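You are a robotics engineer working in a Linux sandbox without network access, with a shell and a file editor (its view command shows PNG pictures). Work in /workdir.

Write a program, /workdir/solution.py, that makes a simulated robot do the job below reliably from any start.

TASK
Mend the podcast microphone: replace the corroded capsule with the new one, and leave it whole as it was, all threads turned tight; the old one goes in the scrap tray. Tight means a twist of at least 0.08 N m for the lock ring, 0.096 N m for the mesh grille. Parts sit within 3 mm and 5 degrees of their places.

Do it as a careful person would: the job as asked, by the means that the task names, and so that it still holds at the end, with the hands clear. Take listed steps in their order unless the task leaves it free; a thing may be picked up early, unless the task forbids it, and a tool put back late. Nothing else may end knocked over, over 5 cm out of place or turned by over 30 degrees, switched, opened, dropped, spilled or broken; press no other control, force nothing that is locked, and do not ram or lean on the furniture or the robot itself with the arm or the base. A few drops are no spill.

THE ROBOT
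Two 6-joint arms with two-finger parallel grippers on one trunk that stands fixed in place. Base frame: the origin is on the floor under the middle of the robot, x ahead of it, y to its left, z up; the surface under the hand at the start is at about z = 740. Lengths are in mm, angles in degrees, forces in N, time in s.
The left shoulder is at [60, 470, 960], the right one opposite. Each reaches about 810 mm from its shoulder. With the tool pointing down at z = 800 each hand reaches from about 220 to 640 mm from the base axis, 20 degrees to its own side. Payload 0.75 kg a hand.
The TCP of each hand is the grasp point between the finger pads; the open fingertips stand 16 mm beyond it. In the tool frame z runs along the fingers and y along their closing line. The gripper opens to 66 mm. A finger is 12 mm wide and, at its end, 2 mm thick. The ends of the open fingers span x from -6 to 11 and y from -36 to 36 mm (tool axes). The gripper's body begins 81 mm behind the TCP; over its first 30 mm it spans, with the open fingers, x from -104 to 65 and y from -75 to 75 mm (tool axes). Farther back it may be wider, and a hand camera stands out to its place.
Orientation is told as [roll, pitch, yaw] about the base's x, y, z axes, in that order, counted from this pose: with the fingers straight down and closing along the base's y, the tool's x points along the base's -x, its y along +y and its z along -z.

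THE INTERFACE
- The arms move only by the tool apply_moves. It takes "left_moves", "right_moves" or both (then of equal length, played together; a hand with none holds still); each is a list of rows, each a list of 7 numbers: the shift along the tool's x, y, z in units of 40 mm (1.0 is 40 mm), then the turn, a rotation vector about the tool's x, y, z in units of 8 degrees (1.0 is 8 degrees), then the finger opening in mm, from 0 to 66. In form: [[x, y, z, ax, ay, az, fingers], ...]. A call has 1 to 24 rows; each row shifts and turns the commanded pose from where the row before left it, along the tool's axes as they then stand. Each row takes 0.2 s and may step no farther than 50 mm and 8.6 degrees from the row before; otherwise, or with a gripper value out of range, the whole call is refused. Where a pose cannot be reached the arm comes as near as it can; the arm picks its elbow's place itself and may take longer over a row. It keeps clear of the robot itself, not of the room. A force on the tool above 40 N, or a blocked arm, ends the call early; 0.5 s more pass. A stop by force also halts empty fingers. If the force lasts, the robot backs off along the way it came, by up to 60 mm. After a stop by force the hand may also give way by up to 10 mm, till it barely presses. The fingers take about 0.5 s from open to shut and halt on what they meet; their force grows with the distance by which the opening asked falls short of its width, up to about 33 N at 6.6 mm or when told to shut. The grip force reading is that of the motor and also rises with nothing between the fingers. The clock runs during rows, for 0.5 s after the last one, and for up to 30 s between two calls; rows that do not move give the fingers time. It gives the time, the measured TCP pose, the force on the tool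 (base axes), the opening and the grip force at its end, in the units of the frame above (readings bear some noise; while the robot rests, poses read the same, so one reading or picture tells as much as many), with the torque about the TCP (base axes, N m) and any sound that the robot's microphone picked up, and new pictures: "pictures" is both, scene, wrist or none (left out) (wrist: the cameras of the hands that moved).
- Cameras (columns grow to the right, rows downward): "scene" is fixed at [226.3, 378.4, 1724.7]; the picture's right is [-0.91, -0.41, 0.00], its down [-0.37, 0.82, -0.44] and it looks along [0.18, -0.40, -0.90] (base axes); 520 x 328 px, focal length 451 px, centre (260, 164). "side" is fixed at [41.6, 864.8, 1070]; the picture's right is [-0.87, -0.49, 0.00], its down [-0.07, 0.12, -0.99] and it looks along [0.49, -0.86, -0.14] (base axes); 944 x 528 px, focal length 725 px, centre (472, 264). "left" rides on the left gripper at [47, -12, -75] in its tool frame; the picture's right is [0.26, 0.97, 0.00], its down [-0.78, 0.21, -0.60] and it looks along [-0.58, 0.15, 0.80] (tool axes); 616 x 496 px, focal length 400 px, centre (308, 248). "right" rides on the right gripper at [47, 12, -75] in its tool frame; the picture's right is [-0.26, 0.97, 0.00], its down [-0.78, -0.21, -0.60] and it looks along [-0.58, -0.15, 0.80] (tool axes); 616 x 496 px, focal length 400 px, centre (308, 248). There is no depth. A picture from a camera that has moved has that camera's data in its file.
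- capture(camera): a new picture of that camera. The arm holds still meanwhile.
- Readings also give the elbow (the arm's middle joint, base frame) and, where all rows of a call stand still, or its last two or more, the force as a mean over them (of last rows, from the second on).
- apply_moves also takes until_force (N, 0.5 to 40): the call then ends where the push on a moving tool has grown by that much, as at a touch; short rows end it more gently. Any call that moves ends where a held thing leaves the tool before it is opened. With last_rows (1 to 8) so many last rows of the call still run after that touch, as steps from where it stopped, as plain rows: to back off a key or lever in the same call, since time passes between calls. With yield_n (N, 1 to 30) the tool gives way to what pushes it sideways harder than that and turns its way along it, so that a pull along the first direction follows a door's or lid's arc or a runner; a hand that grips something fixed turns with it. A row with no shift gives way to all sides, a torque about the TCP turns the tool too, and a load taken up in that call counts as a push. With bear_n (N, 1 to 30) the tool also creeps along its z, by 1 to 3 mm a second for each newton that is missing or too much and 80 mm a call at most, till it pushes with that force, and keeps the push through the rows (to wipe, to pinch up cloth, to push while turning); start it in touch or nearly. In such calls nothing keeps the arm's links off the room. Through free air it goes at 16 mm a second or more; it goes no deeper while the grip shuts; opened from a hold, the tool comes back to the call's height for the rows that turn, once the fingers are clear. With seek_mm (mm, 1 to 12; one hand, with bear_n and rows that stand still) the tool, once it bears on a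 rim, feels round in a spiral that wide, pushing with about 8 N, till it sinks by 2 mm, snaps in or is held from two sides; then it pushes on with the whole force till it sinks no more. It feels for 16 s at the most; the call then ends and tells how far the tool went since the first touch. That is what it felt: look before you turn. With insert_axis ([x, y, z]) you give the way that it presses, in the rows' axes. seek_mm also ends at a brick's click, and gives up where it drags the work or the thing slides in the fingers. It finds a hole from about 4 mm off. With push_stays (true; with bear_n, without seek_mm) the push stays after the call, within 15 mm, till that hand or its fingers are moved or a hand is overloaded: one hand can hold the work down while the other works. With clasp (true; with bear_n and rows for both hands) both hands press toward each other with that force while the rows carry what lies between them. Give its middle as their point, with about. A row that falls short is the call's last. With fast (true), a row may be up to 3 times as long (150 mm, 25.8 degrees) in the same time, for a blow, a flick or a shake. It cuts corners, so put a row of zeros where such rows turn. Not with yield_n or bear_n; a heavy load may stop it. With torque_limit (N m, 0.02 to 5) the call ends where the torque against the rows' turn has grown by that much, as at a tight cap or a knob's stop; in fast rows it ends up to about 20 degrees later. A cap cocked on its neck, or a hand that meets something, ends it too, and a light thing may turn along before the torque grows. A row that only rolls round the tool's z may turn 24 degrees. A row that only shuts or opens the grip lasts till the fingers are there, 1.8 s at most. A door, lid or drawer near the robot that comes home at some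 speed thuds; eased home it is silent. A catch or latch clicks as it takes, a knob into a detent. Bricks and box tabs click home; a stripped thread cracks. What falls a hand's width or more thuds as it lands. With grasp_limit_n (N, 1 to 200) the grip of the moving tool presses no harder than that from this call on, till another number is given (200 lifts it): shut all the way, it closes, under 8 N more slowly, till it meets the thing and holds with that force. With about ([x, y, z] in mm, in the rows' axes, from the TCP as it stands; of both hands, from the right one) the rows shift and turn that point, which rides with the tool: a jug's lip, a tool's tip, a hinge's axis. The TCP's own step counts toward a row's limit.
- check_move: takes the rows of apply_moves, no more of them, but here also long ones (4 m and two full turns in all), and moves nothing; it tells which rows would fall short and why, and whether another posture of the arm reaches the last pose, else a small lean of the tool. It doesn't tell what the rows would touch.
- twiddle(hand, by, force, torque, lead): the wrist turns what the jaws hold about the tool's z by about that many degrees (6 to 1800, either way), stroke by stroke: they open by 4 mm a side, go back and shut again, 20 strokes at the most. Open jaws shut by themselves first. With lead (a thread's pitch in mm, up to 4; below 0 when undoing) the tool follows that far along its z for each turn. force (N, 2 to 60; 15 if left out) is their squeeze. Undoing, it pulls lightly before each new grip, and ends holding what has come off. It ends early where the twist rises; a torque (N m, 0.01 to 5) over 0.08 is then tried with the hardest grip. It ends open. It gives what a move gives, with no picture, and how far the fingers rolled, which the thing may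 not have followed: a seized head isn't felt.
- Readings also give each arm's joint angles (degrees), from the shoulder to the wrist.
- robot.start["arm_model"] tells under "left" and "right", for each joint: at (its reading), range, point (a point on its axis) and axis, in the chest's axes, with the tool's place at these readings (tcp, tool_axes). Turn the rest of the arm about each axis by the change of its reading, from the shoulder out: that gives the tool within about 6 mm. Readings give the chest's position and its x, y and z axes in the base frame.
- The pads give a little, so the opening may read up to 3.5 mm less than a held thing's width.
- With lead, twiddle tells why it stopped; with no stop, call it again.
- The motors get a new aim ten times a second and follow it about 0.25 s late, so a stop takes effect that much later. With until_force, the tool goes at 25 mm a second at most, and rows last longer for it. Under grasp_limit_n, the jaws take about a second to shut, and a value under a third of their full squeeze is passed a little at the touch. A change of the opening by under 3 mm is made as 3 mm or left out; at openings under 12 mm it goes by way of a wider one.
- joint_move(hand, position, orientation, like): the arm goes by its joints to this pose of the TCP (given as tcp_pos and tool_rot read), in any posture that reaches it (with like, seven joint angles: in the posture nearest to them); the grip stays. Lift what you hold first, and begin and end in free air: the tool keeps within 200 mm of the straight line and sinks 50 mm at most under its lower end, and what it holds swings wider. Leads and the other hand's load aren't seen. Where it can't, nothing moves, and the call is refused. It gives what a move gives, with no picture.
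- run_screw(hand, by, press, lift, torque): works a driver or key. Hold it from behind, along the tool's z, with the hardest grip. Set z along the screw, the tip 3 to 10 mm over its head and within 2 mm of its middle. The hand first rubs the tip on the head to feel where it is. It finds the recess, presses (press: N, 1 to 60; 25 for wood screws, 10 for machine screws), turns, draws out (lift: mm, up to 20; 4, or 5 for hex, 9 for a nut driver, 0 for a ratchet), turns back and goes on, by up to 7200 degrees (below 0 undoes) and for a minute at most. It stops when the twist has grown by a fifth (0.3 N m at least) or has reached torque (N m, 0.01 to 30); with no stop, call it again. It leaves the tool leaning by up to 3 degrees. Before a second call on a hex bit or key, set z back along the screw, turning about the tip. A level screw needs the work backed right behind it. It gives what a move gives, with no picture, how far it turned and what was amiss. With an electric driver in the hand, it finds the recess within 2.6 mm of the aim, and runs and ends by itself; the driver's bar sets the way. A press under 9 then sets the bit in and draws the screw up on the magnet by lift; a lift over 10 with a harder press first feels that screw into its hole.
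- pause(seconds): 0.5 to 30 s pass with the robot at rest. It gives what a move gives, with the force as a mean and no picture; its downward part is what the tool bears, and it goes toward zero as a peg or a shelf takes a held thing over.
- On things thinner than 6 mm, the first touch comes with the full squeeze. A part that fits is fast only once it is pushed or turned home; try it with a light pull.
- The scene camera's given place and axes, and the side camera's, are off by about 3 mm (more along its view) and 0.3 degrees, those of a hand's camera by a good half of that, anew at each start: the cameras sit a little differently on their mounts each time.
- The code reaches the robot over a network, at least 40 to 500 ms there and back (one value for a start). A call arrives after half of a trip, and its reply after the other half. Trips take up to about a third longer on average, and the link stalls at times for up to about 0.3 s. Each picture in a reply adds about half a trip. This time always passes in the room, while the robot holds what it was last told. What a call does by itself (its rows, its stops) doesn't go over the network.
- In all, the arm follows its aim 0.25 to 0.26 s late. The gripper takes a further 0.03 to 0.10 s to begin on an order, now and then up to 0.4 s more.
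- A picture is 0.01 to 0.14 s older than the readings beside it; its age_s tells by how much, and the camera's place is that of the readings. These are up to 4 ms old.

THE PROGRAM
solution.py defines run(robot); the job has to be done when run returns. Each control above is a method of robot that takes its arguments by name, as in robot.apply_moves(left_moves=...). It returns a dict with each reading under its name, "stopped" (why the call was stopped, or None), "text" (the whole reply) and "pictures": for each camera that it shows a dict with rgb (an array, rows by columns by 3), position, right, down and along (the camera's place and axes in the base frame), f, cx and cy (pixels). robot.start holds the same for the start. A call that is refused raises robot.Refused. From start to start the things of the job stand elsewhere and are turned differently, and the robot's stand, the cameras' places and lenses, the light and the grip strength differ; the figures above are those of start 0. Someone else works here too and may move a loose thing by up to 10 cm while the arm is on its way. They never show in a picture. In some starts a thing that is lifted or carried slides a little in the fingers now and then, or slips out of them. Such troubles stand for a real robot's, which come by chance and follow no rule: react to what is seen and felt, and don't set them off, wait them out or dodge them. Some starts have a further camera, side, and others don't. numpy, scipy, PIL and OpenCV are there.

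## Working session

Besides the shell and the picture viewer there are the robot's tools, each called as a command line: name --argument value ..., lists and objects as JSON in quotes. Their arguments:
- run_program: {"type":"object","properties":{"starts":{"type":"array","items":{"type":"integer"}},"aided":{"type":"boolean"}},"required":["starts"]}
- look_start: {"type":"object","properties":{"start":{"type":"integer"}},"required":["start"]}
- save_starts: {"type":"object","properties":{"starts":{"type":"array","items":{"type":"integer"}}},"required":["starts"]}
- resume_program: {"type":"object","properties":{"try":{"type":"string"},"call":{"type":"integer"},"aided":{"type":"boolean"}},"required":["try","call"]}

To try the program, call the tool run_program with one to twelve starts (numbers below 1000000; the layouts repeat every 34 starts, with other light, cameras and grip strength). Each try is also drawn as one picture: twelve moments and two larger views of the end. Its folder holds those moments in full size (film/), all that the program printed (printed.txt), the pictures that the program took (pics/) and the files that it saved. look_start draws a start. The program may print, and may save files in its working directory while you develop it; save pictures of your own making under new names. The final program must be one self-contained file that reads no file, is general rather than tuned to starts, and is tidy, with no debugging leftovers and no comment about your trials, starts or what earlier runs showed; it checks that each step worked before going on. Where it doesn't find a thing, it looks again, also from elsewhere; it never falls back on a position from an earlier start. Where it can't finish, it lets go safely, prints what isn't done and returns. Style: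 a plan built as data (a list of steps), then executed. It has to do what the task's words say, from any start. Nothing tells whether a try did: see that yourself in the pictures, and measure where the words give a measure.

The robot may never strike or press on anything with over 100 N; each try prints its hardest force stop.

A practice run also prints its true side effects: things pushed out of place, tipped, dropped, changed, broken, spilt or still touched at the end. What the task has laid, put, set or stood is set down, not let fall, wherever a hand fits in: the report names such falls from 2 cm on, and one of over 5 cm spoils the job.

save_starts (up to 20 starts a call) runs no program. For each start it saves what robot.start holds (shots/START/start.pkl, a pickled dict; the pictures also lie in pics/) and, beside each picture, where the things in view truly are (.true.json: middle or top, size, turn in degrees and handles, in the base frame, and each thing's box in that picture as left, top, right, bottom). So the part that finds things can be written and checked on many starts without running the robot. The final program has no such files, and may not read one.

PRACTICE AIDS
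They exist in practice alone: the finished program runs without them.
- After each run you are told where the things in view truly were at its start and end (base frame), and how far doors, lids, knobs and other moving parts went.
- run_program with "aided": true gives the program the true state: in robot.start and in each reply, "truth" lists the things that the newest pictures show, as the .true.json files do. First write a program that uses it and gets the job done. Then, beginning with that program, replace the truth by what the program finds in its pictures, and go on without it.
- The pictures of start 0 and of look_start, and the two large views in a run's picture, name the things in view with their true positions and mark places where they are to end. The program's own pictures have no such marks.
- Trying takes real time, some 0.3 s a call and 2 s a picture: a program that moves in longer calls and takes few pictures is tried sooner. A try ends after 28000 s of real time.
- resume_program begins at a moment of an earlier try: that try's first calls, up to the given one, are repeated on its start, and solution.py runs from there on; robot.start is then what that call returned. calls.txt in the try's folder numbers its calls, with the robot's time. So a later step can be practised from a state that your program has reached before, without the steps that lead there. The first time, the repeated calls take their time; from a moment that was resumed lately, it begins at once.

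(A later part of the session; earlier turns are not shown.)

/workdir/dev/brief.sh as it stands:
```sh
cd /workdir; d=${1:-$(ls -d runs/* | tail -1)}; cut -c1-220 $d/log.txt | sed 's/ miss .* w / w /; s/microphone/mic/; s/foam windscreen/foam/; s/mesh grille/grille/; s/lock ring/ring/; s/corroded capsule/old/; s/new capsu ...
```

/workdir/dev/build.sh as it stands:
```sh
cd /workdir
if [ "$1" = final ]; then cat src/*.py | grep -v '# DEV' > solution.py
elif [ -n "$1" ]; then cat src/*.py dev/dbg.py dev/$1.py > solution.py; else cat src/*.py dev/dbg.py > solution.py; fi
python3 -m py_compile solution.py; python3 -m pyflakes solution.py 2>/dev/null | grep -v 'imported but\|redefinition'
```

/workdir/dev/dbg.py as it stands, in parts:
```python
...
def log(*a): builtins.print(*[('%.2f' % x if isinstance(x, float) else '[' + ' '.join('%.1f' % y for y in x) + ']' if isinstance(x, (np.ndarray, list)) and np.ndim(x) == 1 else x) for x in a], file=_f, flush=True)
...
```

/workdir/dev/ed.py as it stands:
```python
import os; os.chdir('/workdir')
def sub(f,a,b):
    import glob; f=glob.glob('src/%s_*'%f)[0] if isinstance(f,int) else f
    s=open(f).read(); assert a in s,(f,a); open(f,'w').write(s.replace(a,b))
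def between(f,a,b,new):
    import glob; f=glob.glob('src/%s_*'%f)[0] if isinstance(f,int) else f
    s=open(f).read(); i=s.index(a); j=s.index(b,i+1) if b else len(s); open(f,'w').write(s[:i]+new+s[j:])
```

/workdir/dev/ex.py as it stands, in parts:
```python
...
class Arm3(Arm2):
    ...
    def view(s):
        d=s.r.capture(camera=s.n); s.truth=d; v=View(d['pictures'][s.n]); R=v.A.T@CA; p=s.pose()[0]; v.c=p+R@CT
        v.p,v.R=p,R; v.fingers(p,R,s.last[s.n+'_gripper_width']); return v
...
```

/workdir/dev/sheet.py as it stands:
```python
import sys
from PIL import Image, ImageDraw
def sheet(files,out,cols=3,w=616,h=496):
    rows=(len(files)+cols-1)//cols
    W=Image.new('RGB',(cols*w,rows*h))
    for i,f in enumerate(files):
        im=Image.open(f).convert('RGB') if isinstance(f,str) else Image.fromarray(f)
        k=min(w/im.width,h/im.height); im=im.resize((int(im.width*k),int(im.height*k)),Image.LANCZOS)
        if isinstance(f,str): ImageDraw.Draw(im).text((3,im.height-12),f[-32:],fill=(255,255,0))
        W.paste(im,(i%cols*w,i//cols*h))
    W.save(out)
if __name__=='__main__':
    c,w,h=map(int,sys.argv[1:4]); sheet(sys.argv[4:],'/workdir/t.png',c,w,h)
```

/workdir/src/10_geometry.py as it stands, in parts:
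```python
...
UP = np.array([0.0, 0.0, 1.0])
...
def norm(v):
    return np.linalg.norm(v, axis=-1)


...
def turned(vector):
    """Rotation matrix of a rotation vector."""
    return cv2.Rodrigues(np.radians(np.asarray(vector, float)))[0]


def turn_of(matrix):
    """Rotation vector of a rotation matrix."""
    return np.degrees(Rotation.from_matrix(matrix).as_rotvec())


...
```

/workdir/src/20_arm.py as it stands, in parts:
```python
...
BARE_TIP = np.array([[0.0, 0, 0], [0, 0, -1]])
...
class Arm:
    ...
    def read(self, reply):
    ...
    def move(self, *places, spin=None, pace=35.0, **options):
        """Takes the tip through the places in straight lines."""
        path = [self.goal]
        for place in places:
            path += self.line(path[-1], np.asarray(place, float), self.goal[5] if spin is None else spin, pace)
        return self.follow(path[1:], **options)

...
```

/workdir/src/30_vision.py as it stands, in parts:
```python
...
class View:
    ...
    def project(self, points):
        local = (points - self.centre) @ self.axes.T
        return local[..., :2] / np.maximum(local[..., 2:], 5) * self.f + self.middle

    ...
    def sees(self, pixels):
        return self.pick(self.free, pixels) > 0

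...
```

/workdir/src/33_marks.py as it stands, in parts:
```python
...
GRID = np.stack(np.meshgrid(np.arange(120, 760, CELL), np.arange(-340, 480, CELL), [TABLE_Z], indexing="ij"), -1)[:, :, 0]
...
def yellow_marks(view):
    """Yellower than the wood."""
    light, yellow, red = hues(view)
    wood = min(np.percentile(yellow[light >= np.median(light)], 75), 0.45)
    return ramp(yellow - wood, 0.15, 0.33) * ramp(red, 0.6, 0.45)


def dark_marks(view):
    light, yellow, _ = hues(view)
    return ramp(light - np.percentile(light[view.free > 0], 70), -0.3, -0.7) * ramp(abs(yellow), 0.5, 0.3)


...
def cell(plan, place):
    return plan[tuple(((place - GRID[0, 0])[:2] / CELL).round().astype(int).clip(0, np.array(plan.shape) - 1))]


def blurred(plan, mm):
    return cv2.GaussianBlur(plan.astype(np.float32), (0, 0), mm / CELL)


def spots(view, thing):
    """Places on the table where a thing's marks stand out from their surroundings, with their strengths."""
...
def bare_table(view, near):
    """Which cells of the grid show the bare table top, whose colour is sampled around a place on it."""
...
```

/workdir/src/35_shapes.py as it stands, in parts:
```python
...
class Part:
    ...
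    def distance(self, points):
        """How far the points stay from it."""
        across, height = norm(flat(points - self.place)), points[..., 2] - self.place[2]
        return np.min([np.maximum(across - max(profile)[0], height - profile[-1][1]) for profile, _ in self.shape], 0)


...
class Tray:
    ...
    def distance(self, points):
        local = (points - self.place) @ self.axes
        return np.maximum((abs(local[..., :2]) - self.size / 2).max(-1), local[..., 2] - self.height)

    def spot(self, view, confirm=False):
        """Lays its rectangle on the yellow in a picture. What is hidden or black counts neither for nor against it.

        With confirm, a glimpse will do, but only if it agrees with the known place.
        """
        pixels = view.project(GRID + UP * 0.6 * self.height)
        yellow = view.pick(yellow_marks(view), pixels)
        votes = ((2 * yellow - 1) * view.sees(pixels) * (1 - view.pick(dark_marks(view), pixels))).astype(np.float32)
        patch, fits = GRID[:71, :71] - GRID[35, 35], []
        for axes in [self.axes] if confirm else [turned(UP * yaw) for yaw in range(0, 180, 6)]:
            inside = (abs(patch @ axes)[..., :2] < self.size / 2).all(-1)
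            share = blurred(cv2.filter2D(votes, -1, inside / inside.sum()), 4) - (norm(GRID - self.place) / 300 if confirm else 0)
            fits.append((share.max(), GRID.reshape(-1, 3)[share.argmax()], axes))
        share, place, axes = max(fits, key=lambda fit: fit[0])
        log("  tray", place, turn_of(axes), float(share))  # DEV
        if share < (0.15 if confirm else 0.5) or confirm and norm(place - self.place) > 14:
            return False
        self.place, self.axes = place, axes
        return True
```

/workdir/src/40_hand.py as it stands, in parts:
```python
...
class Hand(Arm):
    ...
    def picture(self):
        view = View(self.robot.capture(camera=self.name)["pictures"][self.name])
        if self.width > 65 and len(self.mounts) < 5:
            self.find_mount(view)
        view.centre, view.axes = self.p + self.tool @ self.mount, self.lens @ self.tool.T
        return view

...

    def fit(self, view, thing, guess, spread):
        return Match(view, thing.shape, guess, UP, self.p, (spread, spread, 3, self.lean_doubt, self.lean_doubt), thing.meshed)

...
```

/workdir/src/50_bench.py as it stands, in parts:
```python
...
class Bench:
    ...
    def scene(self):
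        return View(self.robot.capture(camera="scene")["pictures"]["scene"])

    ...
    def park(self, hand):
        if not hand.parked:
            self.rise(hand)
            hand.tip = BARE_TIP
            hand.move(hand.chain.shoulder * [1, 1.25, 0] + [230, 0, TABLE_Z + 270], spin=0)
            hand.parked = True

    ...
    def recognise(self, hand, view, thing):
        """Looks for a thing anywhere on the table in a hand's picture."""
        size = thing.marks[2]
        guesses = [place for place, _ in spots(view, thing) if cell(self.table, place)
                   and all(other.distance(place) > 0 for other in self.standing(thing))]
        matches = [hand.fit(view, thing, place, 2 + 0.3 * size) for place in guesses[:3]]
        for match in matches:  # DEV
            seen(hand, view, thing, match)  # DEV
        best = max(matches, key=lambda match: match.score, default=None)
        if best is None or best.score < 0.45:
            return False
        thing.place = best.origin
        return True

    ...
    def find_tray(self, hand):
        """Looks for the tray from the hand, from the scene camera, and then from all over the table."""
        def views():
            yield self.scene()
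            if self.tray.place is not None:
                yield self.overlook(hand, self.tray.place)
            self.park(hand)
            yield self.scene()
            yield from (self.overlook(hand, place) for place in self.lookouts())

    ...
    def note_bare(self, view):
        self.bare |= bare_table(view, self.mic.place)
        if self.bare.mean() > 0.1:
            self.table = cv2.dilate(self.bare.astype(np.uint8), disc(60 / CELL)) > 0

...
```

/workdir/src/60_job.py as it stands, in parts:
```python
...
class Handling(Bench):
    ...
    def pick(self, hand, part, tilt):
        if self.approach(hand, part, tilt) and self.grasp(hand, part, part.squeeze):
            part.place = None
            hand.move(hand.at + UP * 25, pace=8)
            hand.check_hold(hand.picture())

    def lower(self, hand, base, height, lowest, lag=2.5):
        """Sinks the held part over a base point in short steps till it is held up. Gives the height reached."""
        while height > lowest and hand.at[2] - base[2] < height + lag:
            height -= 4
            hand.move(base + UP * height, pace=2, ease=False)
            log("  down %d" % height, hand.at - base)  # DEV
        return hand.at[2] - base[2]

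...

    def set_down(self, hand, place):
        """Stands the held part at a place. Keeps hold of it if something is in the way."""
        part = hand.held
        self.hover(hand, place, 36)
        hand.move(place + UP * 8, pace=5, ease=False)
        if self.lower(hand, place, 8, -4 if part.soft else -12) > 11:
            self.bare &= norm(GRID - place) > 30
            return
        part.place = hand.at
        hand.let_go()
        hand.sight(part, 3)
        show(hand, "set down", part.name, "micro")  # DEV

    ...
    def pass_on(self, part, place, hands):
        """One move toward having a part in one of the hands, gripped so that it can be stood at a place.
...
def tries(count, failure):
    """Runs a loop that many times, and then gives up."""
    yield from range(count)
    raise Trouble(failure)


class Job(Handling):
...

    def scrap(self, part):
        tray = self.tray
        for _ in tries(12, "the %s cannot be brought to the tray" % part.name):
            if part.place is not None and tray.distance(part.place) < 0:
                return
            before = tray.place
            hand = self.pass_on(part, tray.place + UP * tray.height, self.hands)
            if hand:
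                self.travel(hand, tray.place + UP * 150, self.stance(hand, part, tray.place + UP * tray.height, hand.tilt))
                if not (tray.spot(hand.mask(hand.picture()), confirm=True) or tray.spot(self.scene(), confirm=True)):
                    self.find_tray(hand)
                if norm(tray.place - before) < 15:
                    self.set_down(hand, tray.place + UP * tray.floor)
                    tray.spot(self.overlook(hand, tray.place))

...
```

run_program --starts '[2,4,9]' --aided true

```text
start 2: the program ran to its end; ended at 384 s after 243 calls; force stops 0; side effects: mic capsule old is still touched; picture: runs/032_start2/film.png
truly, at the start (base frame, mm): podcast microphone middle [495.0, 108.0, 796.0], turned -62.0 degrees; new capsule middle [313.0, 88.0, 755.0], turned 75.0 degrees; foam windscreen middle [495.0, 108.0, 876.0], turned -62.0 degrees; mesh grille middle [495.0, 108.0, 864.0], turned -62.0 degrees; scrap tray top [502.0, -70.0, 744.0], turned -90.0 degrees; capsule holder middle [362.0, -40.0, 746.0], turned 90.0 degrees; scrap tray middle [502.0, -70.0, 753.0], turned -90.0 degrees; black keycap middle [362.0, 456.0, 745.0], turned -84.0 degrees; orange keycap middle [422.0, 456.0, 745.0], turned -99.0 degrees; purple keycap middle [362.0, 508.0, 745.0], turned -92.0 degrees; blue keycap middle [422.0, 508.0, 745.0], turned -84.0 degrees; jog wheel middle [542.0, 450.0, 748.0], turned 90.0 degrees; red plug middle [408.0, -425.0, 745.0], turned 90.0 degrees; green keycap middle [482.0, 508.0, 745.0], turned -90.0 degrees; leaflet middle [730.0, 148.0, 873.0], turned -99.0 degrees; red keycap middle [362.0, 560.0, 745.0], turned -94.0 degrees
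truly, at the end (base frame, mm): podcast microphone middle [475.0, 125.0, 796.0], turned -63.0 degrees; new capsule middle [313.0, 88.0, 755.0], turned 75.0 degrees; foam windscreen middle [346.0, 183.0, 769.0], turned -68.0 degrees; lock ring middle [531.0, 258.0, 747.0], turned 149.0 degrees; mesh grille middle [438.0, 266.0, 769.0], turned 141.0 degrees; corroded capsule middle [292.0, 582.0, 993.0], turned 1.0 degrees; scrap tray top [502.0, -70.0, 744.0], turned -90.0 degrees; red keycap middle [362.0, 560.0, 745.0], turned -94.0 degrees; purple keycap middle [362.0, 508.0, 745.0], turned -92.0 degrees; white keycap middle [422.0, 560.0, 745.0], turned -99.0 degrees; black keycap middle [362.0, 456.0, 745.0], turned -84.0 degrees; blue keycap middle [422.0, 508.0, 745.0], turned -84.0 degrees; orange keycap middle [422.0, 456.0, 745.0], turned -99.0 degrees; red plug middle [408.0, -465.0, 745.0], turned 90.0 degrees; yellow keycap middle [482.0, 560.0, 745.0], turned -92.0 degrees; keypad case middle [462.0, 710.0, 757.0], turned -90.0 degrees
Stopped, because the left hand does not reach [500. -70. 867.]. Not done: put the corroded capsule in the scrap tray; put the new capsule in; put the lock ring on; tighten the lock ring; put the mesh grille on; tighten the mesh grille; push the foam windscreen on; take the hands away.

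start 4: the program ran to its end; ended at 424 s after 225 calls; force stops 0; side effects: none; picture: runs/032_start4/film.png
truly, at the start (base frame, mm): podcast microphone middle [436.0, 84.0, 796.0], turned -51.0 degrees; new capsule middle [292.0, -167.0, 755.0], turned 125.0 degrees; foam windscreen middle [436.0, 84.0, 876.0], turned -51.0 degrees; mesh grille middle [436.0, 84.0, 864.0], turned -51.0 degrees; scrap tray top [446.0, -71.0, 744.0], turned 79.0 degrees; capsule holder middle [362.0, -90.0, 746.0], turned 90.0 degrees; scrap tray middle [446.0, -71.0, 753.0], turned 79.0 degrees; black keycap middle [362.0, 406.0, 745.0], turned -84.0 degrees; orange keycap middle [422.0, 406.0, 745.0], turned -99.0 degrees; purple keycap middle [362.0, 458.0, 745.0], turned -92.0 degrees; blue keycap middle [422.0, 458.0, 745.0], turned -84.0 degrees; jog wheel middle [542.0, 400.0, 748.0], turned 90.0 degrees
truly, at the end (base frame, mm): podcast microphone middle [437.0, 84.0, 796.0], turned -51.0 degrees; new capsule middle [292.0, -167.0, 755.0], turned 125.0 degrees; foam windscreen middle [292.0, 51.0, 769.0], turned -73.0 degrees; lock ring middle [497.0, 214.0, 747.0], turned 164.0 degrees; mesh grille middle [347.0, 201.0, 769.0], turned -178.0 degrees; corroded capsule middle [439.0, -77.0, 759.0], turned -60.0 degrees; scrap tray top [448.0, -73.0, 744.0], turned 79.0 degrees; capsule holder middle [362.0, -90.0, 746.0], turned 90.0 degrees; scrap tray middle [448.0, -73.0, 753.0], turned 79.0 degrees; red plug middle [408.0, -515.0, 745.0], turned 90.0 degrees; red plug middle [408.0, -475.0, 745.0], turned 90.0 degrees; red patch lead middle [524.0, -495.0, 742.0]; leaflet middle [772.0, 34.0, 873.0], turned -102.0 degrees
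Stopped, because no hand gets at the new capsule. Not done: put the new capsule in; put the lock ring on; tighten the lock ring; put the mesh grille on; tighten the mesh grille; push the foam windscreen on; take the hands away.

start 9: the program ran to its end; ended at 829 s after 498 calls; force stops 0; side effects: none; picture: runs/032_start9/film.png
truly, at the start (base frame, mm): podcast microphone middle [435.0, 195.0, 796.0], turned -53.0 degrees; new capsule middle [453.0, 57.0, 755.0], turned 41.0 degrees; foam windscreen middle [435.0, 195.0, 876.0], turned -53.0 degrees; mesh grille middle [435.0, 195.0, 864.0], turned -53.0 degrees; scrap tray top [552.0, -20.0, 744.0], turned -90.0 degrees; capsule holder middle [412.0, 10.0, 746.0], turned 90.0 degrees; black keycap middle [412.0, 506.0, 745.0], turned -84.0 degrees; orange keycap middle [472.0, 506.0, 745.0], turned -99.0 degrees; purple keycap middle [412.0, 558.0, 745.0], turned -92.0 degrees; blue keycap middle [472.0, 558.0, 745.0], turned -84.0 degrees; red keycap middle [412.0, 610.0, 745.0], turned -94.0 degrees; green keycap middle [532.0, 558.0, 745.0], turned -90.0 degrees; jog wheel middle [592.0, 500.0, 748.0], turned 90.0 degrees; white keycap middle [472.0, 610.0, 745.0], turned -99.0 degrees; scrap tray middle [552.0, -20.0, 753.0], turned -90.0 degrees; yellow keycap middle [532.0, 610.0, 745.0], turned -92.0 degrees
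truly, at the end (base frame, mm): podcast microphone middle [435.0, 195.0, 796.0], turned -54.0 degrees; new capsule middle [435.0, 194.0, 859.0], turned 50.0 degrees; foam windscreen middle [436.0, 195.0, 876.0], turned -48.0 degrees; mesh grille middle [435.0, 195.0, 864.0], turned 135.0 degrees; corroded capsule middle [557.0, -19.0, 759.0], turned -60.0 degrees; scrap tray top [552.0, -20.0, 744.0], turned -90.0 degrees; purple keycap middle [412.0, 558.0, 745.0], turned -92.0 degrees; red keycap middle [412.0, 610.0, 745.0], turned -94.0 degrees; black keycap middle [412.0, 506.0, 745.0], turned -84.0 degrees; blue keycap middle [472.0, 558.0, 745.0], turned -84.0 degrees; white keycap middle [472.0, 610.0, 745.0], turned -99.0 degrees; orange keycap middle [472.0, 506.0, 745.0], turned -99.0 degrees; green keycap middle [532.0, 558.0, 745.0], turned -90.0 degrees; yellow keycap middle [532.0, 610.0, 745.0], turned -92.0 degrees; red plug middle [458.0, -415.0, 745.0], turned 90.0 degrees; red plug middle [458.0, -375.0, 745.0], turned 90.0 degrees
The microphone is mended.
```

```bash
cd /workdir; ls -d runs/* | tail -3; for d in $(ls -d runs/* | tail -3); do echo $d; sh dev/brief.sh $d | grep -v '^  #\|^  down\|^grip\|^undone' | cut -c1-170; done
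```

```text
runs/032_start2
runs/032_start4
runs/032_start9
runs/032_start2
== look over the bench t0
align left [0.9 1.8 -4.1] [47.6 -13.9 -75.7] 2
align left [1.2 1.8 -3.8] [47.6 -13.9 -75.7] 4
  tray [500.0 -70.0 740.0] [0.0 0.0 90.0] 0.85
== pull off the foam t43
way foam left 0
lift stays 1.00 comes 0.59 t64 at [493.1 103.4 853.1] w 54.4  T micro 494 108 796 y-63 t0 | foam 494 109 882 y-62 t1
set down t82 at [344.3 176.4 738.7] w 65.9  T foam 346 183 769 y-68 t0 | micro 494 108 796 y-63 t0
== bring the mic within reach t82
carried t98 at [471.7 120.7 740.5] w 40.3  T micro 475 125 796 y-64 t0
moved t105 at [473.7 119.6 740.0] w 57.4  T micro 475 125 796 y-64 t0
== unscrew the grille t105
== set the grille aside t190
way grille left 0
lift stays 1.00 comes 0.54 t208 at [473.9 119.7 848.5] w 39.6  T micro 475 125 796 y-63 t0 | grille 475 125 878 y133 t0
set down t226 at [438.6 261.2 732.1] w 56.6  T grille 438 266 769 y141 t0 | micro 475 125 796 y-63 t0
== unscrew the ring t226
== set the ring aside t311
way ring left 0
lift stays 1.00 comes 0.43 t326 at [473.1 119.7 859.7] w 31.8  T micro 475 125 796 y-63 t0 | ring 474 125 867 y134 t0
set down t342 at [531.6 254.6 741.8] w 48.8  T ring 531 258 747 y149 t0 | micro 475 125 796 y-63 t0
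== put the old in the scrap tray t342
way old left 35
lift stays 0.61 comes 0.36 t369 at [472.2 118.8 859.4] w 18.9  T micro 475 125 796 y-63 t0 | old 476 125 871 y-63 t1
  tray [500.0 -70.0 740.0] [0.0 0.0 90.0] 0.00
  tray [500.0 -70.0 740.0] [0.0 0.0 90.0] -0.01
  tray [494.0 -68.0 740.0] [0.0 0.0 102.0] 0.01
  tray [502.0 184.0 740.0] [0.0 0.0 144.0] 0.14
  tray [500.0 -70.0 740.0] [0.0 0.0 90.0] 0.86
TROUBLE the left hand does not reach [500. -70. 867.]
runs/032_start4
== look over the bench t0
align left [-2.1 0.7 1.1] [47.0 -12.3 -77.1] 2
align left [-2.5 0.6 1.2] [47.0 -12.3 -77.1] 4
  tray [444.0 -74.0 740.0] [0.0 0.0 78.0] 0.75
== pull off the foam t41
way foam left 0
lift stays 1.00 comes 0.47 t57 at [435.5 85.1 855.7] w 54.0  T micro 436 84 796 y-51 t0 | foam 436 85 886 y-51 t0
set down t78 at [292.1 53.9 738.2] w 65.8  T foam 292 51 769 y-73 t0 | micro 436 84 796 y-51 t0
== bring the mic within reach t78
== unscrew the grille t78
== set the grille aside t188
way grille left 0
lift stays 1.00 comes 0.43 t213 at [437.2 84.2 850.0] w 39.7  T micro 437 84 796 y-51 t0 | grille 438 84 880 y146 t0
set down t241 at [349.2 200.4 739.2] w 56.8  T grille 347 201 769 y-178 t0 | micro 436 84 796 y-51 t0
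== unscrew the ring t241
== set the ring aside t332
way ring left 0
lift stays 1.00 comes 0.35 t356 at [437.3 84.3 859.8] w 31.4  T micro 437 84 796 y-51 t0 | ring 438 84 867 y148 t0
set down t375 at [495.8 213.9 741.7] w 49.3  T ring 497 214 747 y164 t0 | micro 437 84 796 y-51 t0
== put the old in the scrap tray t375
way old left 25
lift stays 0.78 comes 0.47 t395 at [438.2 88.7 855.6] w 19.0  T micro 437 84 796 y-51 t0 | old 437 84 870 y-50 t0
  tray [444.0 -74.0 740.0] [0.0 0.0 78.0] 0.06
  tray [442.0 -72.0 740.0] [0.0 0.0 78.0] 0.21
set down t416 at [442.3 -72.3 743.2] w 35.9  T old 439 -77 759 y-60 t0 | micro 437 84 796 y-51 t0
  tray [442.0 -80.0 740.0] [0.0 0.0 78.0] 0.63
== put the new in t423
way new left None
TROUBLE no hand gets at the new
runs/032_start9
== look over the bench t0
align left [-0.4 3.0 -0.6] [46.8 -11.7 -74.3] 2
align left [0.0 2.8 0.7] [46.8 -11.7 -74.3] 4
  tray [554.0 -22.0 740.0] [0.0 0.0 90.0] 0.87
== pull off the foam t30
way foam left 0
lift stays 1.00 comes 0.45 t43 at [432.7 188.9 858.6] w 53.7  T micro 435 195 796 y-53 t0 | foam 434 195 888 y-53 t0
set down t61 at [516.4 308.9 740.7] w 66.0  T foam 517 312 769 y-35 t0 | micro 435 195 796 y-53 t0
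== bring the mic within reach t61
== unscrew the grille t61
== set the grille aside t149
way grille left 0
lift stays 1.00 comes 0.47 t169 at [433.9 186.8 849.0] w 40.1  T micro 435 195 796 y-53 t0 | grille 435 194 879 y137 t0
set down t187 at [342.3 76.6 735.4] w 57.1  T grille 345 86 769 y118 t0 | micro 435 195 796 y-53 t0
== unscrew the ring t187
== set the ring aside t275
way ring left 0
lift stays 1.00 comes 0.39 t292 at [433.0 188.0 860.5] w 32.3  T micro 435 195 796 y-53 t0 | ring 436 194 868 y133 t0
set down t311 at [349.9 300.6 738.5] w 48.6  T ring 350 307 747 y139 t0 | micro 435 195 796 y-53 t0
== put the old in the scrap tray t311
way old left 30
lift stays 0.66 comes 0.29 t340 at [433.5 190.7 860.7] w 19.0  T micro 435 195 796 y-53 t0 | old 436 194 872 y-54 t1
  tray [554.0 -22.0 740.0] [0.0 0.0 90.0] 0.00
  tray [554.0 -22.0 740.0] [0.0 0.0 90.0] 0.38
set down t356 at [553.3 -21.3 745.0] w 36.0  T old 557 -19 759 y-60 t0 | micro 435 195 796 y-53 t0
  tray [554.0 -30.0 740.0] [0.0 0.0 90.0] 0.70
== put the new in t362
way new left 0
put on t396 at [434.3 187.7 843.9] w 36.0  T new 435 195 859 y50 t0 | micro 435 195 796 y-53 t0
rise -0.12
== put the ring on t396
way ring left 0
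put on t452 at [433.2 188.7 848.0] w 48.6  T ring 435 195 855 y127 t0 | micro 435 195 796 y-53 t0
rise 3.03
== tighten the ring t452
  idle 0.088 twists -1
stroke 0.00 t484 at [433.9 188.3 845.6] w 49.3  T micro 435 195 796 y-53 t0 | ring 435 195 854 y176 t0
  idle 0.085 twists 0
stroke 0.00 t512 at [434.8 187.3 844.4] w 49.6  T micro 435 194 796 y-53 t0 | ring 435 194 853 y-148 t0
  idle 0.088 twists -2 5 -5 0
stroke 0.00 t551 at [434.6 187.9 844.0] w 49.0  T micro 435 194 796 y-54 t0 | ring 435 194 853 y-106 t0
  idle 0.089 twists -1 1 4 0 0 6 -4 6 -2 3 1 3 4 1 5 5 3 15 13 11 14 10 23 33
stroke 0.23 t589 at [435.2 187.0 843.5] w 49.0  T micro 435 194 796 y-54 t0 | ring 435 194 852 y128 t0
rise -0.19
== put the grille on t589
way grille left 0
put on t635 at [434.8 187.7 838.0] w 56.4  T grille 435 195 867 y130 t0 | micro 435 195 796 y-53 t0
rise 2.86
== tighten the grille t635
  idle 0.088 twists 2
stroke 0.00 t661 at [435.3 187.4 836.2] w 57.1  T micro 435 195 796 y-53 t0 | grille 435 195 866 y172 t0
  idle 0.086 twists 6
stroke 0.00 t693 at [433.8 188.1 834.5] w 57.5  T micro 435 195 796 y-53 t0 | grille 435 195 865 y-144 t0
  idle 0.083 twists -4 5 -1 2
stroke 0.00 t729 at [434.3 188.3 833.1] w 57.5  T micro 435 195 796 y-53 t0 | grille 435 195 865 y-99 t0
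  idle 0.083 twists -2 -5 2 -1 1 3 7 1 0 8 0 1 4 10 -1 1 -2 12 1 3 16 15 12 10 15 17 25
stroke 0.19 t770 at [433.4 188.1 833.8] w 57.5  T micro 435 195 796 y-54 t0 | grille 435 195 864 y135 t0
rise -0.15
== push the foam on t770
way foam left 0
STOPPED t785 at [516.1 309.5 738.8] w 50.7 stopped in row 3 (left hand): the held thing left the tool; the commanded pose is now the measured one 
put on t822 at [432.7 189.2 839.2] w 66.0  T foam 436 195 876 y-48 t0 | micro 435 195 796 y-54 t0
rise -0.04
== take the hands away t822
```

View /workdir/runs/032_start9/film.png

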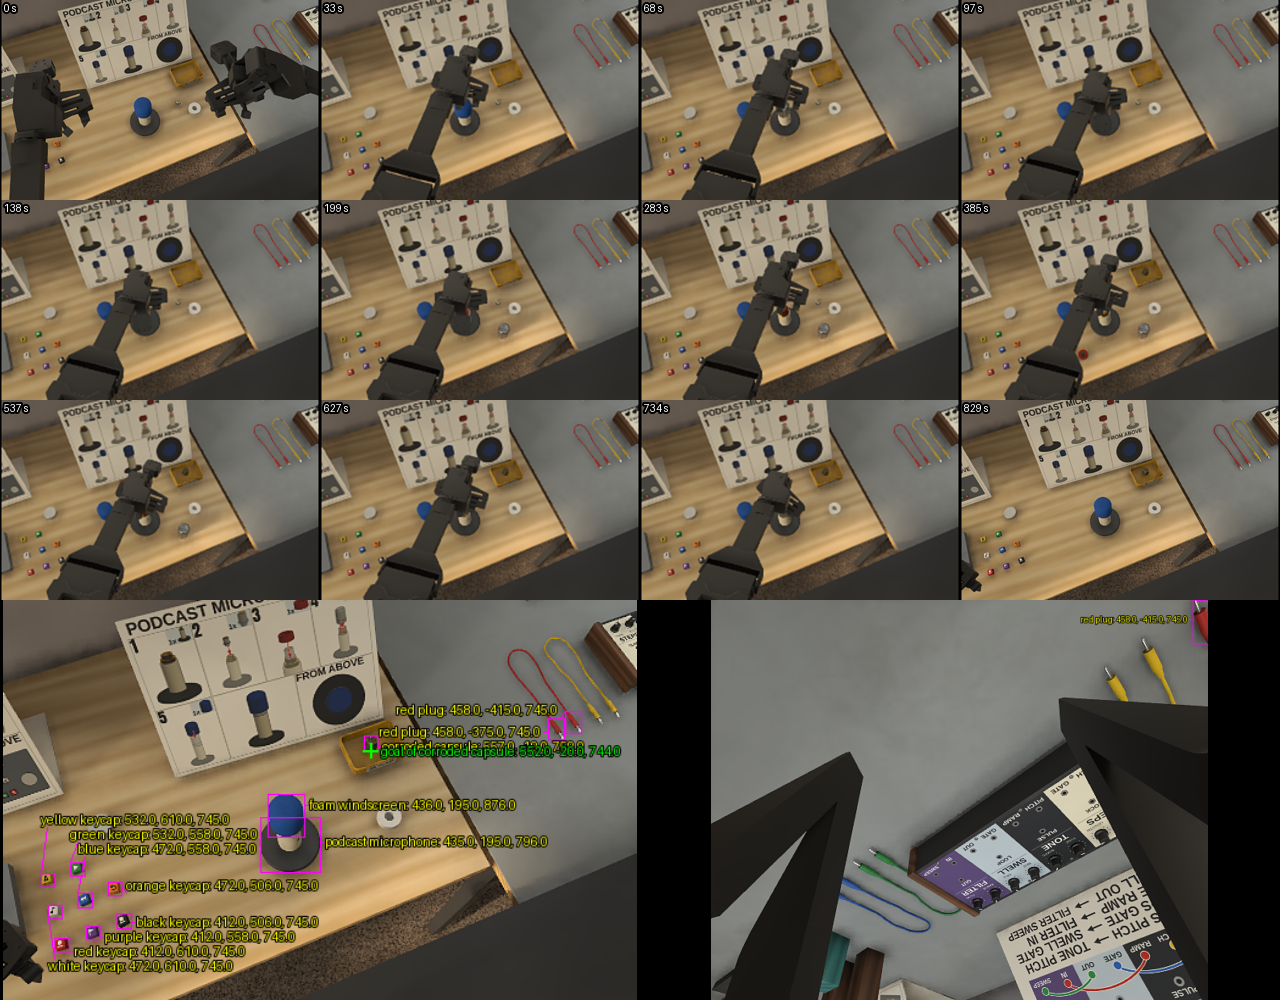

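```bash
cd /workdir; for s in 2 4 9; do stat -c '%y %n' runs/032_start$s/log.txt runs/032_start$s/m001.jpg runs/032_start$s/film.png; done; sh dev/brief.sh runs/032_start9 | tail -32; sh dev/brief.sh runs/032_start4 | head -40; nproc; du -sh runs
```

```text
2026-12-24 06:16:16.398570978 +0000 runs/032_start2/log.txt
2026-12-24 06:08:08.867408574 +0000 runs/032_start2/m001.jpg
1970-01-01 00:00:00.000000000 +0000 runs/032_start2/film.png
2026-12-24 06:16:30.954571510 +0000 runs/032_start4/log.txt
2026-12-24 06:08:10.447676020 +0000 runs/032_start4/m001.jpg
1970-01-01 00:00:00.000000000 +0000 runs/032_start4/film.png
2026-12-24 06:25:03.767455111 +0000 runs/032_start9/log.txt
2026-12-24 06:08:11.080733322 +0000 runs/032_start9/m001.jpg
1970-01-01 00:00:00.000000000 +0000 runs/032_start9/film.png
  #65 see mic [433.6 188.7 740.2] d [-0.1 -0.0 0.2 -0.0 -0.3] score 0.70 dbt 0.09
  #66 see grille [433.9 188.7 835.1] d [0.2 -0.0 -0.1 -0.1 0.1] score 0.59 dbt 0.27
rise -0.15
== push the foam on t770
way foam left 0
  #67 see foam [516.2 308.8 739.3] d [-0.6 -0.1 -0.2 -0.1 -0.2] score 0.94 dbt 0.26
  #68 see foam [516.2 308.9 739.4] d [0.1 0.0 0.1 -0.1 -0.3] score 0.88 dbt 0.19
STOPPED t785 at [516.1 309.5 738.8] w 50.7 stopped in row 3 (left hand): the held thing left the tool; the commanded pose is now the measured one 
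grip foam t786 at [517.4 309.0 739.8] w 50.7  
  #69 hold foam [1.9 0.2 40.7] [0.6 -0.2] d [-2.0 0.1 -0.8 -0.2 -0.3] score 0.86
  #70 hold foam [2.0 0.3 40.7] [0.4 -0.3] d [0.0 0.0 -0.0 -0.1 0.2] score 0.87
  #71 see mic [430.7 189.6 739.7] d [-3.7 1.2 -0.5 -0.4 -0.8] score 0.71 dbt 0.21
  down 152 [0.7 -0.2 150.7]
  down 148 [0.5 0.0 145.5]
  down 144 [0.9 0.4 142.6]
  down 140 [1.2 0.0 140.2]
  down 136 [1.5 -0.3 138.6]
  down 132 [2.1 -0.6 135.3]
  down 128 [2.5 -0.5 132.1]
  down 124 [2.1 -0.6 127.8]
  down 120 [1.9 -0.6 124.3]
  down 116 [1.8 -0.5 119.8]
  down 112 [1.7 -0.4 116.6]
  down 108 [1.8 -0.5 109.8]
  down 104 [1.9 -0.6 105.9]
  down 100 [2.1 -0.8 102.5]
  down 96 [2.6 -0.8 99.2]
put on t822 at [432.7 189.2 839.2] w 66.0  T foam 436 195 876 y-48 t0 | micro 435 195 796 y-54 t0
  #72 see mic [433.9 188.4 739.6] d [3.1 -1.2 -0.1 0.1 0.2] score 0.92 dbt 0.08
  #73 see foam [433.7 188.4 846.6] d [-0.0 0.0 -0.0 0.1 -0.1] score 0.88 dbt 0.21
rise -0.04
== take the hands away t822
== look over the bench t0
  #1 see mic [432.7 81.6 739.3] d [-1.3 2.9 -1.7 -2.0 1.2] score 0.98 dbt 0.24
align left [-2.1 0.7 1.1] [47.0 -12.3 -77.1] 2
  #2 see mic [434.1 83.8 739.3] d [-1.4 2.1 -0.6 -0.2 0.4] score 1.00 dbt 0.13
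  #3 see mic [435.3 83.7 739.4] d [0.1 -0.5 -0.9 0.1 -0.4] score 0.99 dbt 0.23
align left [-2.5 0.6 1.2] [47.0 -12.3 -77.1] 4
  tray [444.0 -74.0 740.0] [0.0 0.0 78.0] 0.75
  #4 see new [723.2 -200.8 741.4] d [-0.8 -1.8 0.4 -0.3 0.0] score 0.28 dbt 0.55
  #5 see new [630.3 -130.8 747.0] d [6.4 0.3 3.2 -0.3 -1.2] score 0.23 dbt 0.56
  #6 see new [461.9 -197.1 740.1] d [-4.4 -0.9 -0.1 -0.1 0.5] score 0.20 dbt 0.59
  #7 see new [748.1 184.2 731.5] d [-5.2 4.7 -3.1 0.9 1.2] score 0.48 dbt 0.55
  #8 see new [642.0 447.5 748.4] d [6.3 6.5 3.6 1.4 -1.0] score 0.34 dbt 0.56
  #9 see new [718.6 246.0 743.4] d [4.0 -1.3 1.6 -0.2 -0.7] score 0.26 dbt 0.57
== pull off the foam t41
way foam left 0
  #10 see mic [435.0 84.8 739.7] d [0.6 0.8 0.3 -0.1 0.3] score 0.95 dbt 0.11
  #11 see mic [435.6 85.0 739.1] d [0.5 0.1 -0.6 -0.1 -0.1] score 0.95 dbt 0.08
grip foam t54 at [435.9 85.3 845.8] w 54.0  
lift stays 1.00 comes 0.47 t57 at [435.5 85.1 855.7] w 54.0  T micro 436 84 796 y-51 t0 | foam 436 85 886 y-51 t0
  #12 hold foam [3.0 -0.2 39.6] [1.3 0.1] d [0.7 -0.2 -1.0 0.1 -1.0] score 0.76
  down 4 [-0.3 -2.1 2.0]
  down 0 [-1.7 0.6 -0.9]
  down -4 [-1.7 0.0 -1.7]
  #13 see foam [292.3 53.4 737.9] d [0.2 -0.4 -0.5 0.4 -0.5] score 0.91 dbt 0.19
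set down t78 at [292.1 53.9 738.2] w 65.8  T foam 292 51 769 y-73 t0 | micro 436 84 796 y-51 t0
== bring the mic within reach t78
== unscrew the grille t78
  #14 see mic [435.0 84.8 738.6] d [-0.7 -0.2 -0.5 0.1 -0.1] score 0.69 dbt 0.11
  #15 see mic [435.1 85.0 739.6] d [0.2 0.4 0.9 0.1 -0.1] score 0.77 dbt 0.08
grip grille t110 at [435.8 84.9 834.3] w 39.8  
undone t121 at [435.5 85.4 833.9] w 56.8  T micro 436 84 796 y-51 t0 | grille 436 84 865 y-93 t0
  #16 see mic [435.1 85.2 739.6] d [-0.1 0.1 0.0 0.1 0.1] score 0.77 dbt 0.08
grip grille t129 at [434.7 85.5 834.5] w 39.8  
undone t141 at [435.9 85.0 835.3] w 56.8  T micro 436 84 796 y-51 t0 | grille 436 84 866 y-134 t0
  #17 see mic [435.0 85.5 739.4] d [-0.1 0.3 -0.1 0.1 0.1] score 0.75 dbt 0.08
grip grille t155 at [434.5 85.3 835.8] w 39.8  
undone t166 at [435.3 85.6 836.2] w 56.8  T micro 436 84 796 y-51 t0 | grille 436 84 867 y-175 t0
  #18 see mic [435.0 85.4 739.5] d [0.1 -0.2 0.0 -0.1 -0.1] score 0.77 dbt 0.08
grip grille t177 at [434.9 85.3 836.6] w 39.5  
undone t188 at [436.1 84.7 836.9] w 57.4  T micro 437 84 796 y-51 t0 | grille 437 84 867 y145 t0
2
455M	runs
```

```bash
cd /workdir; cat > /tmp/e.py <<'E'
exec(open('/workdir/dev/ed.py').read())
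between(35,"    def spot(self, view, confirm=False):",None,'''    def spot(self, view):
        """Lays its rectangle on the yellow in a picture. What is hidden or black counts neither for nor against it."""
        pixels = view.project(GRID + UP * 0.6 * self.height)
        yellow = view.pick(yellow_marks(view), pixels)
        votes = ((2 * yellow - 1) * view.sees(pixels) * (1 - view.pick(dark_marks(view), pixels))).astype(np.float32)
        patch, fits = GRID[:71, :71] - GRID[35, 35], []
        for axes in [turned(UP * yaw) for yaw in range(0, 180, 6)]:
            inside = (abs(patch @ axes)[..., :2] < self.size / 2).all(-1)
            share = blurred(cv2.filter2D(votes, -1, inside / inside.sum()), 4)
            fits.append((share.max(), GRID.reshape(-1, 3)[share.argmax()], axes))
        share, place, axes = max(fits, key=lambda fit: fit[0])
        log("  tray", place, turn_of(axes), float(share))  # DEV
        if share > 0.5:
            self.place, self.axes = place, axes
        return share > 0.5


''')
between(60,"    def scrap(self, part):","    def fit(",'''    def scrap(self, part):
        tray = self.tray
        self.find_tray(self.left)
        for _ in tries(12, "the %s cannot be brought to the tray" % part.name):
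            if part.place is not None and tray.distance(part.place) < 0:
                return
            hand = self.pass_on(part, tray.place + UP * tray.height, self.hands)
            if hand:
                self.set_down(hand, tray.place + UP * tray.floor, tray.height)
                self.find_tray(hand)

''')
sub(60,"def set_down(self, hand, place):","def set_down(self, hand, place, clear=8):")
sub(60,'''        hand.move(place + UP * 8, pace=5, ease=False)
        if self.lower(hand, place, 8,''','''        hand.move(place + UP * clear, pace=5, ease=False)
        if self.lower(hand, place, clear,''')
sub(50,'''            yield self.scene()
            if self.tray.place is not None:''','''            if self.tray.place is not None:''')
sub(50,'''            hand.tip = BARE_TIP
            hand.move(''','''            hand.tip = hand.tip if hand.held else BARE_TIP
            hand.move(''')
sub(50,'''        guesses = [place for place, _ in spots(view, thing) if cell(self.table, place)
                   and all(''','''        around = blurred(self.bare | bare_table(view, self.mic.place), 25) if thing is not self.mic else self.table
        guesses = [place for place, _ in spots(view, thing) if cell(around, place) > 0.3
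                   and all(''')
E
python3 /tmp/e.py; sh dev/build.sh; sed -n '/^def bare_table/,/return/p' src/33_marks.py | head -8; python3 dev/sheet.py 3 410 330 $(ls runs/032_start4/pics/*left*.png | sed -n 6,11p); ls runs/032_start4/pics | head -30
```

```text
def bare_table(view, near):
    """Which cells of the grid show the bare table top, whose colour is sampled around a place on it."""
    pixels = view.project(GRID)
    light, yellow, red = (view.pick(hue, pixels) for hue in hues(view))
    sample = (abs(norm(GRID - near) - 110) < 40) & view.sees(pixels)
    sample &= light > np.percentile(light[sample], 75) - 0.5
    light, yellow, red = (hue - np.median(hue[sample]) for hue in (light, yellow, red))
    glare = view.pick(view.rgb[..., 0], pixels) > 245
000_left.json
000_left.png
000_right.json
000_right.png
000_scene.json
000_scene.png
000_side.json
000_side.png
001_left.json
001_left.png
002_right.json
002_right.png
005_left.json
005_left.png
008_right.json
008_right.png
009_scene.json
009_scene.png
012_left.json
012_left.png
014_left.json
014_left.png
017_left.json
017_left.png
019_left.json
019_left.png
022_left.json
022_left.png
023_scene.json
023_scene.png
```

```bash
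cd /workdir; cat > /tmp/e.py <<'E'
exec(open('/workdir/dev/ed.py').read())
sub(33,'''def bare_table(view, near):
    """Which cells of the grid show the bare table top, whose colour is sampled around a place on it."""''','''def bare_table(view, sample):
    """Which cells of the grid show the bare table top, whose colour most cells of the sample have."""''')
sub(33,'''    sample = (abs(norm(GRID - near) - 110) < 40) & view.sees(pixels)
''','''    sample = sample & view.sees(pixels)
    if sample.sum() < 500:
        return np.zeros_like(sample)
''')
sub(50,'''        self.bare |= bare_table(view, self.mic.place)
''','''        self.bare |= bare_table(view, self.bare | (abs(norm(GRID - self.mic.place) - 110) < 40))
''')
sub(50,'''        around = blurred(self.bare | bare_table(view, self.mic.place), 25) if thing is not self.mic else self.table
''','''        if thing is not self.mic:
            self.note_bare(view)
        around = self.table if thing is self.mic else blurred(self.bare, 25)
''')
E
python3 /tmp/e.py; sh dev/build.sh; cat > dev/sum.sh <<'E'
cd /workdir; n=$(ls -d runs/* | tail -1 | cut -d/ -f2 | cut -d_ -f1); for d in $(ls -d runs/${1:-$n}_* | sort -V); do echo "## $d $(tail -1 $d/calls.txt)"; sh dev/brief.sh $d | grep -E 'STOPPED|SLIPPED|FELL|CAUGHT|TROUBLE|stroke 0\.[0-9]*[1-9]|^rise|ODD' | sed 's/; the commanded pose is now the measured one//; s/^\(stroke [0-9.]*\) .*T mic[a-z]* \(.*\) t.* |.*/\1 \2/' | cut -c1-200 | awk '/^rise|^stroke/{printf "%s; ",$0; next}{print}'; echo; done
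E
```

```text
(no output)
```

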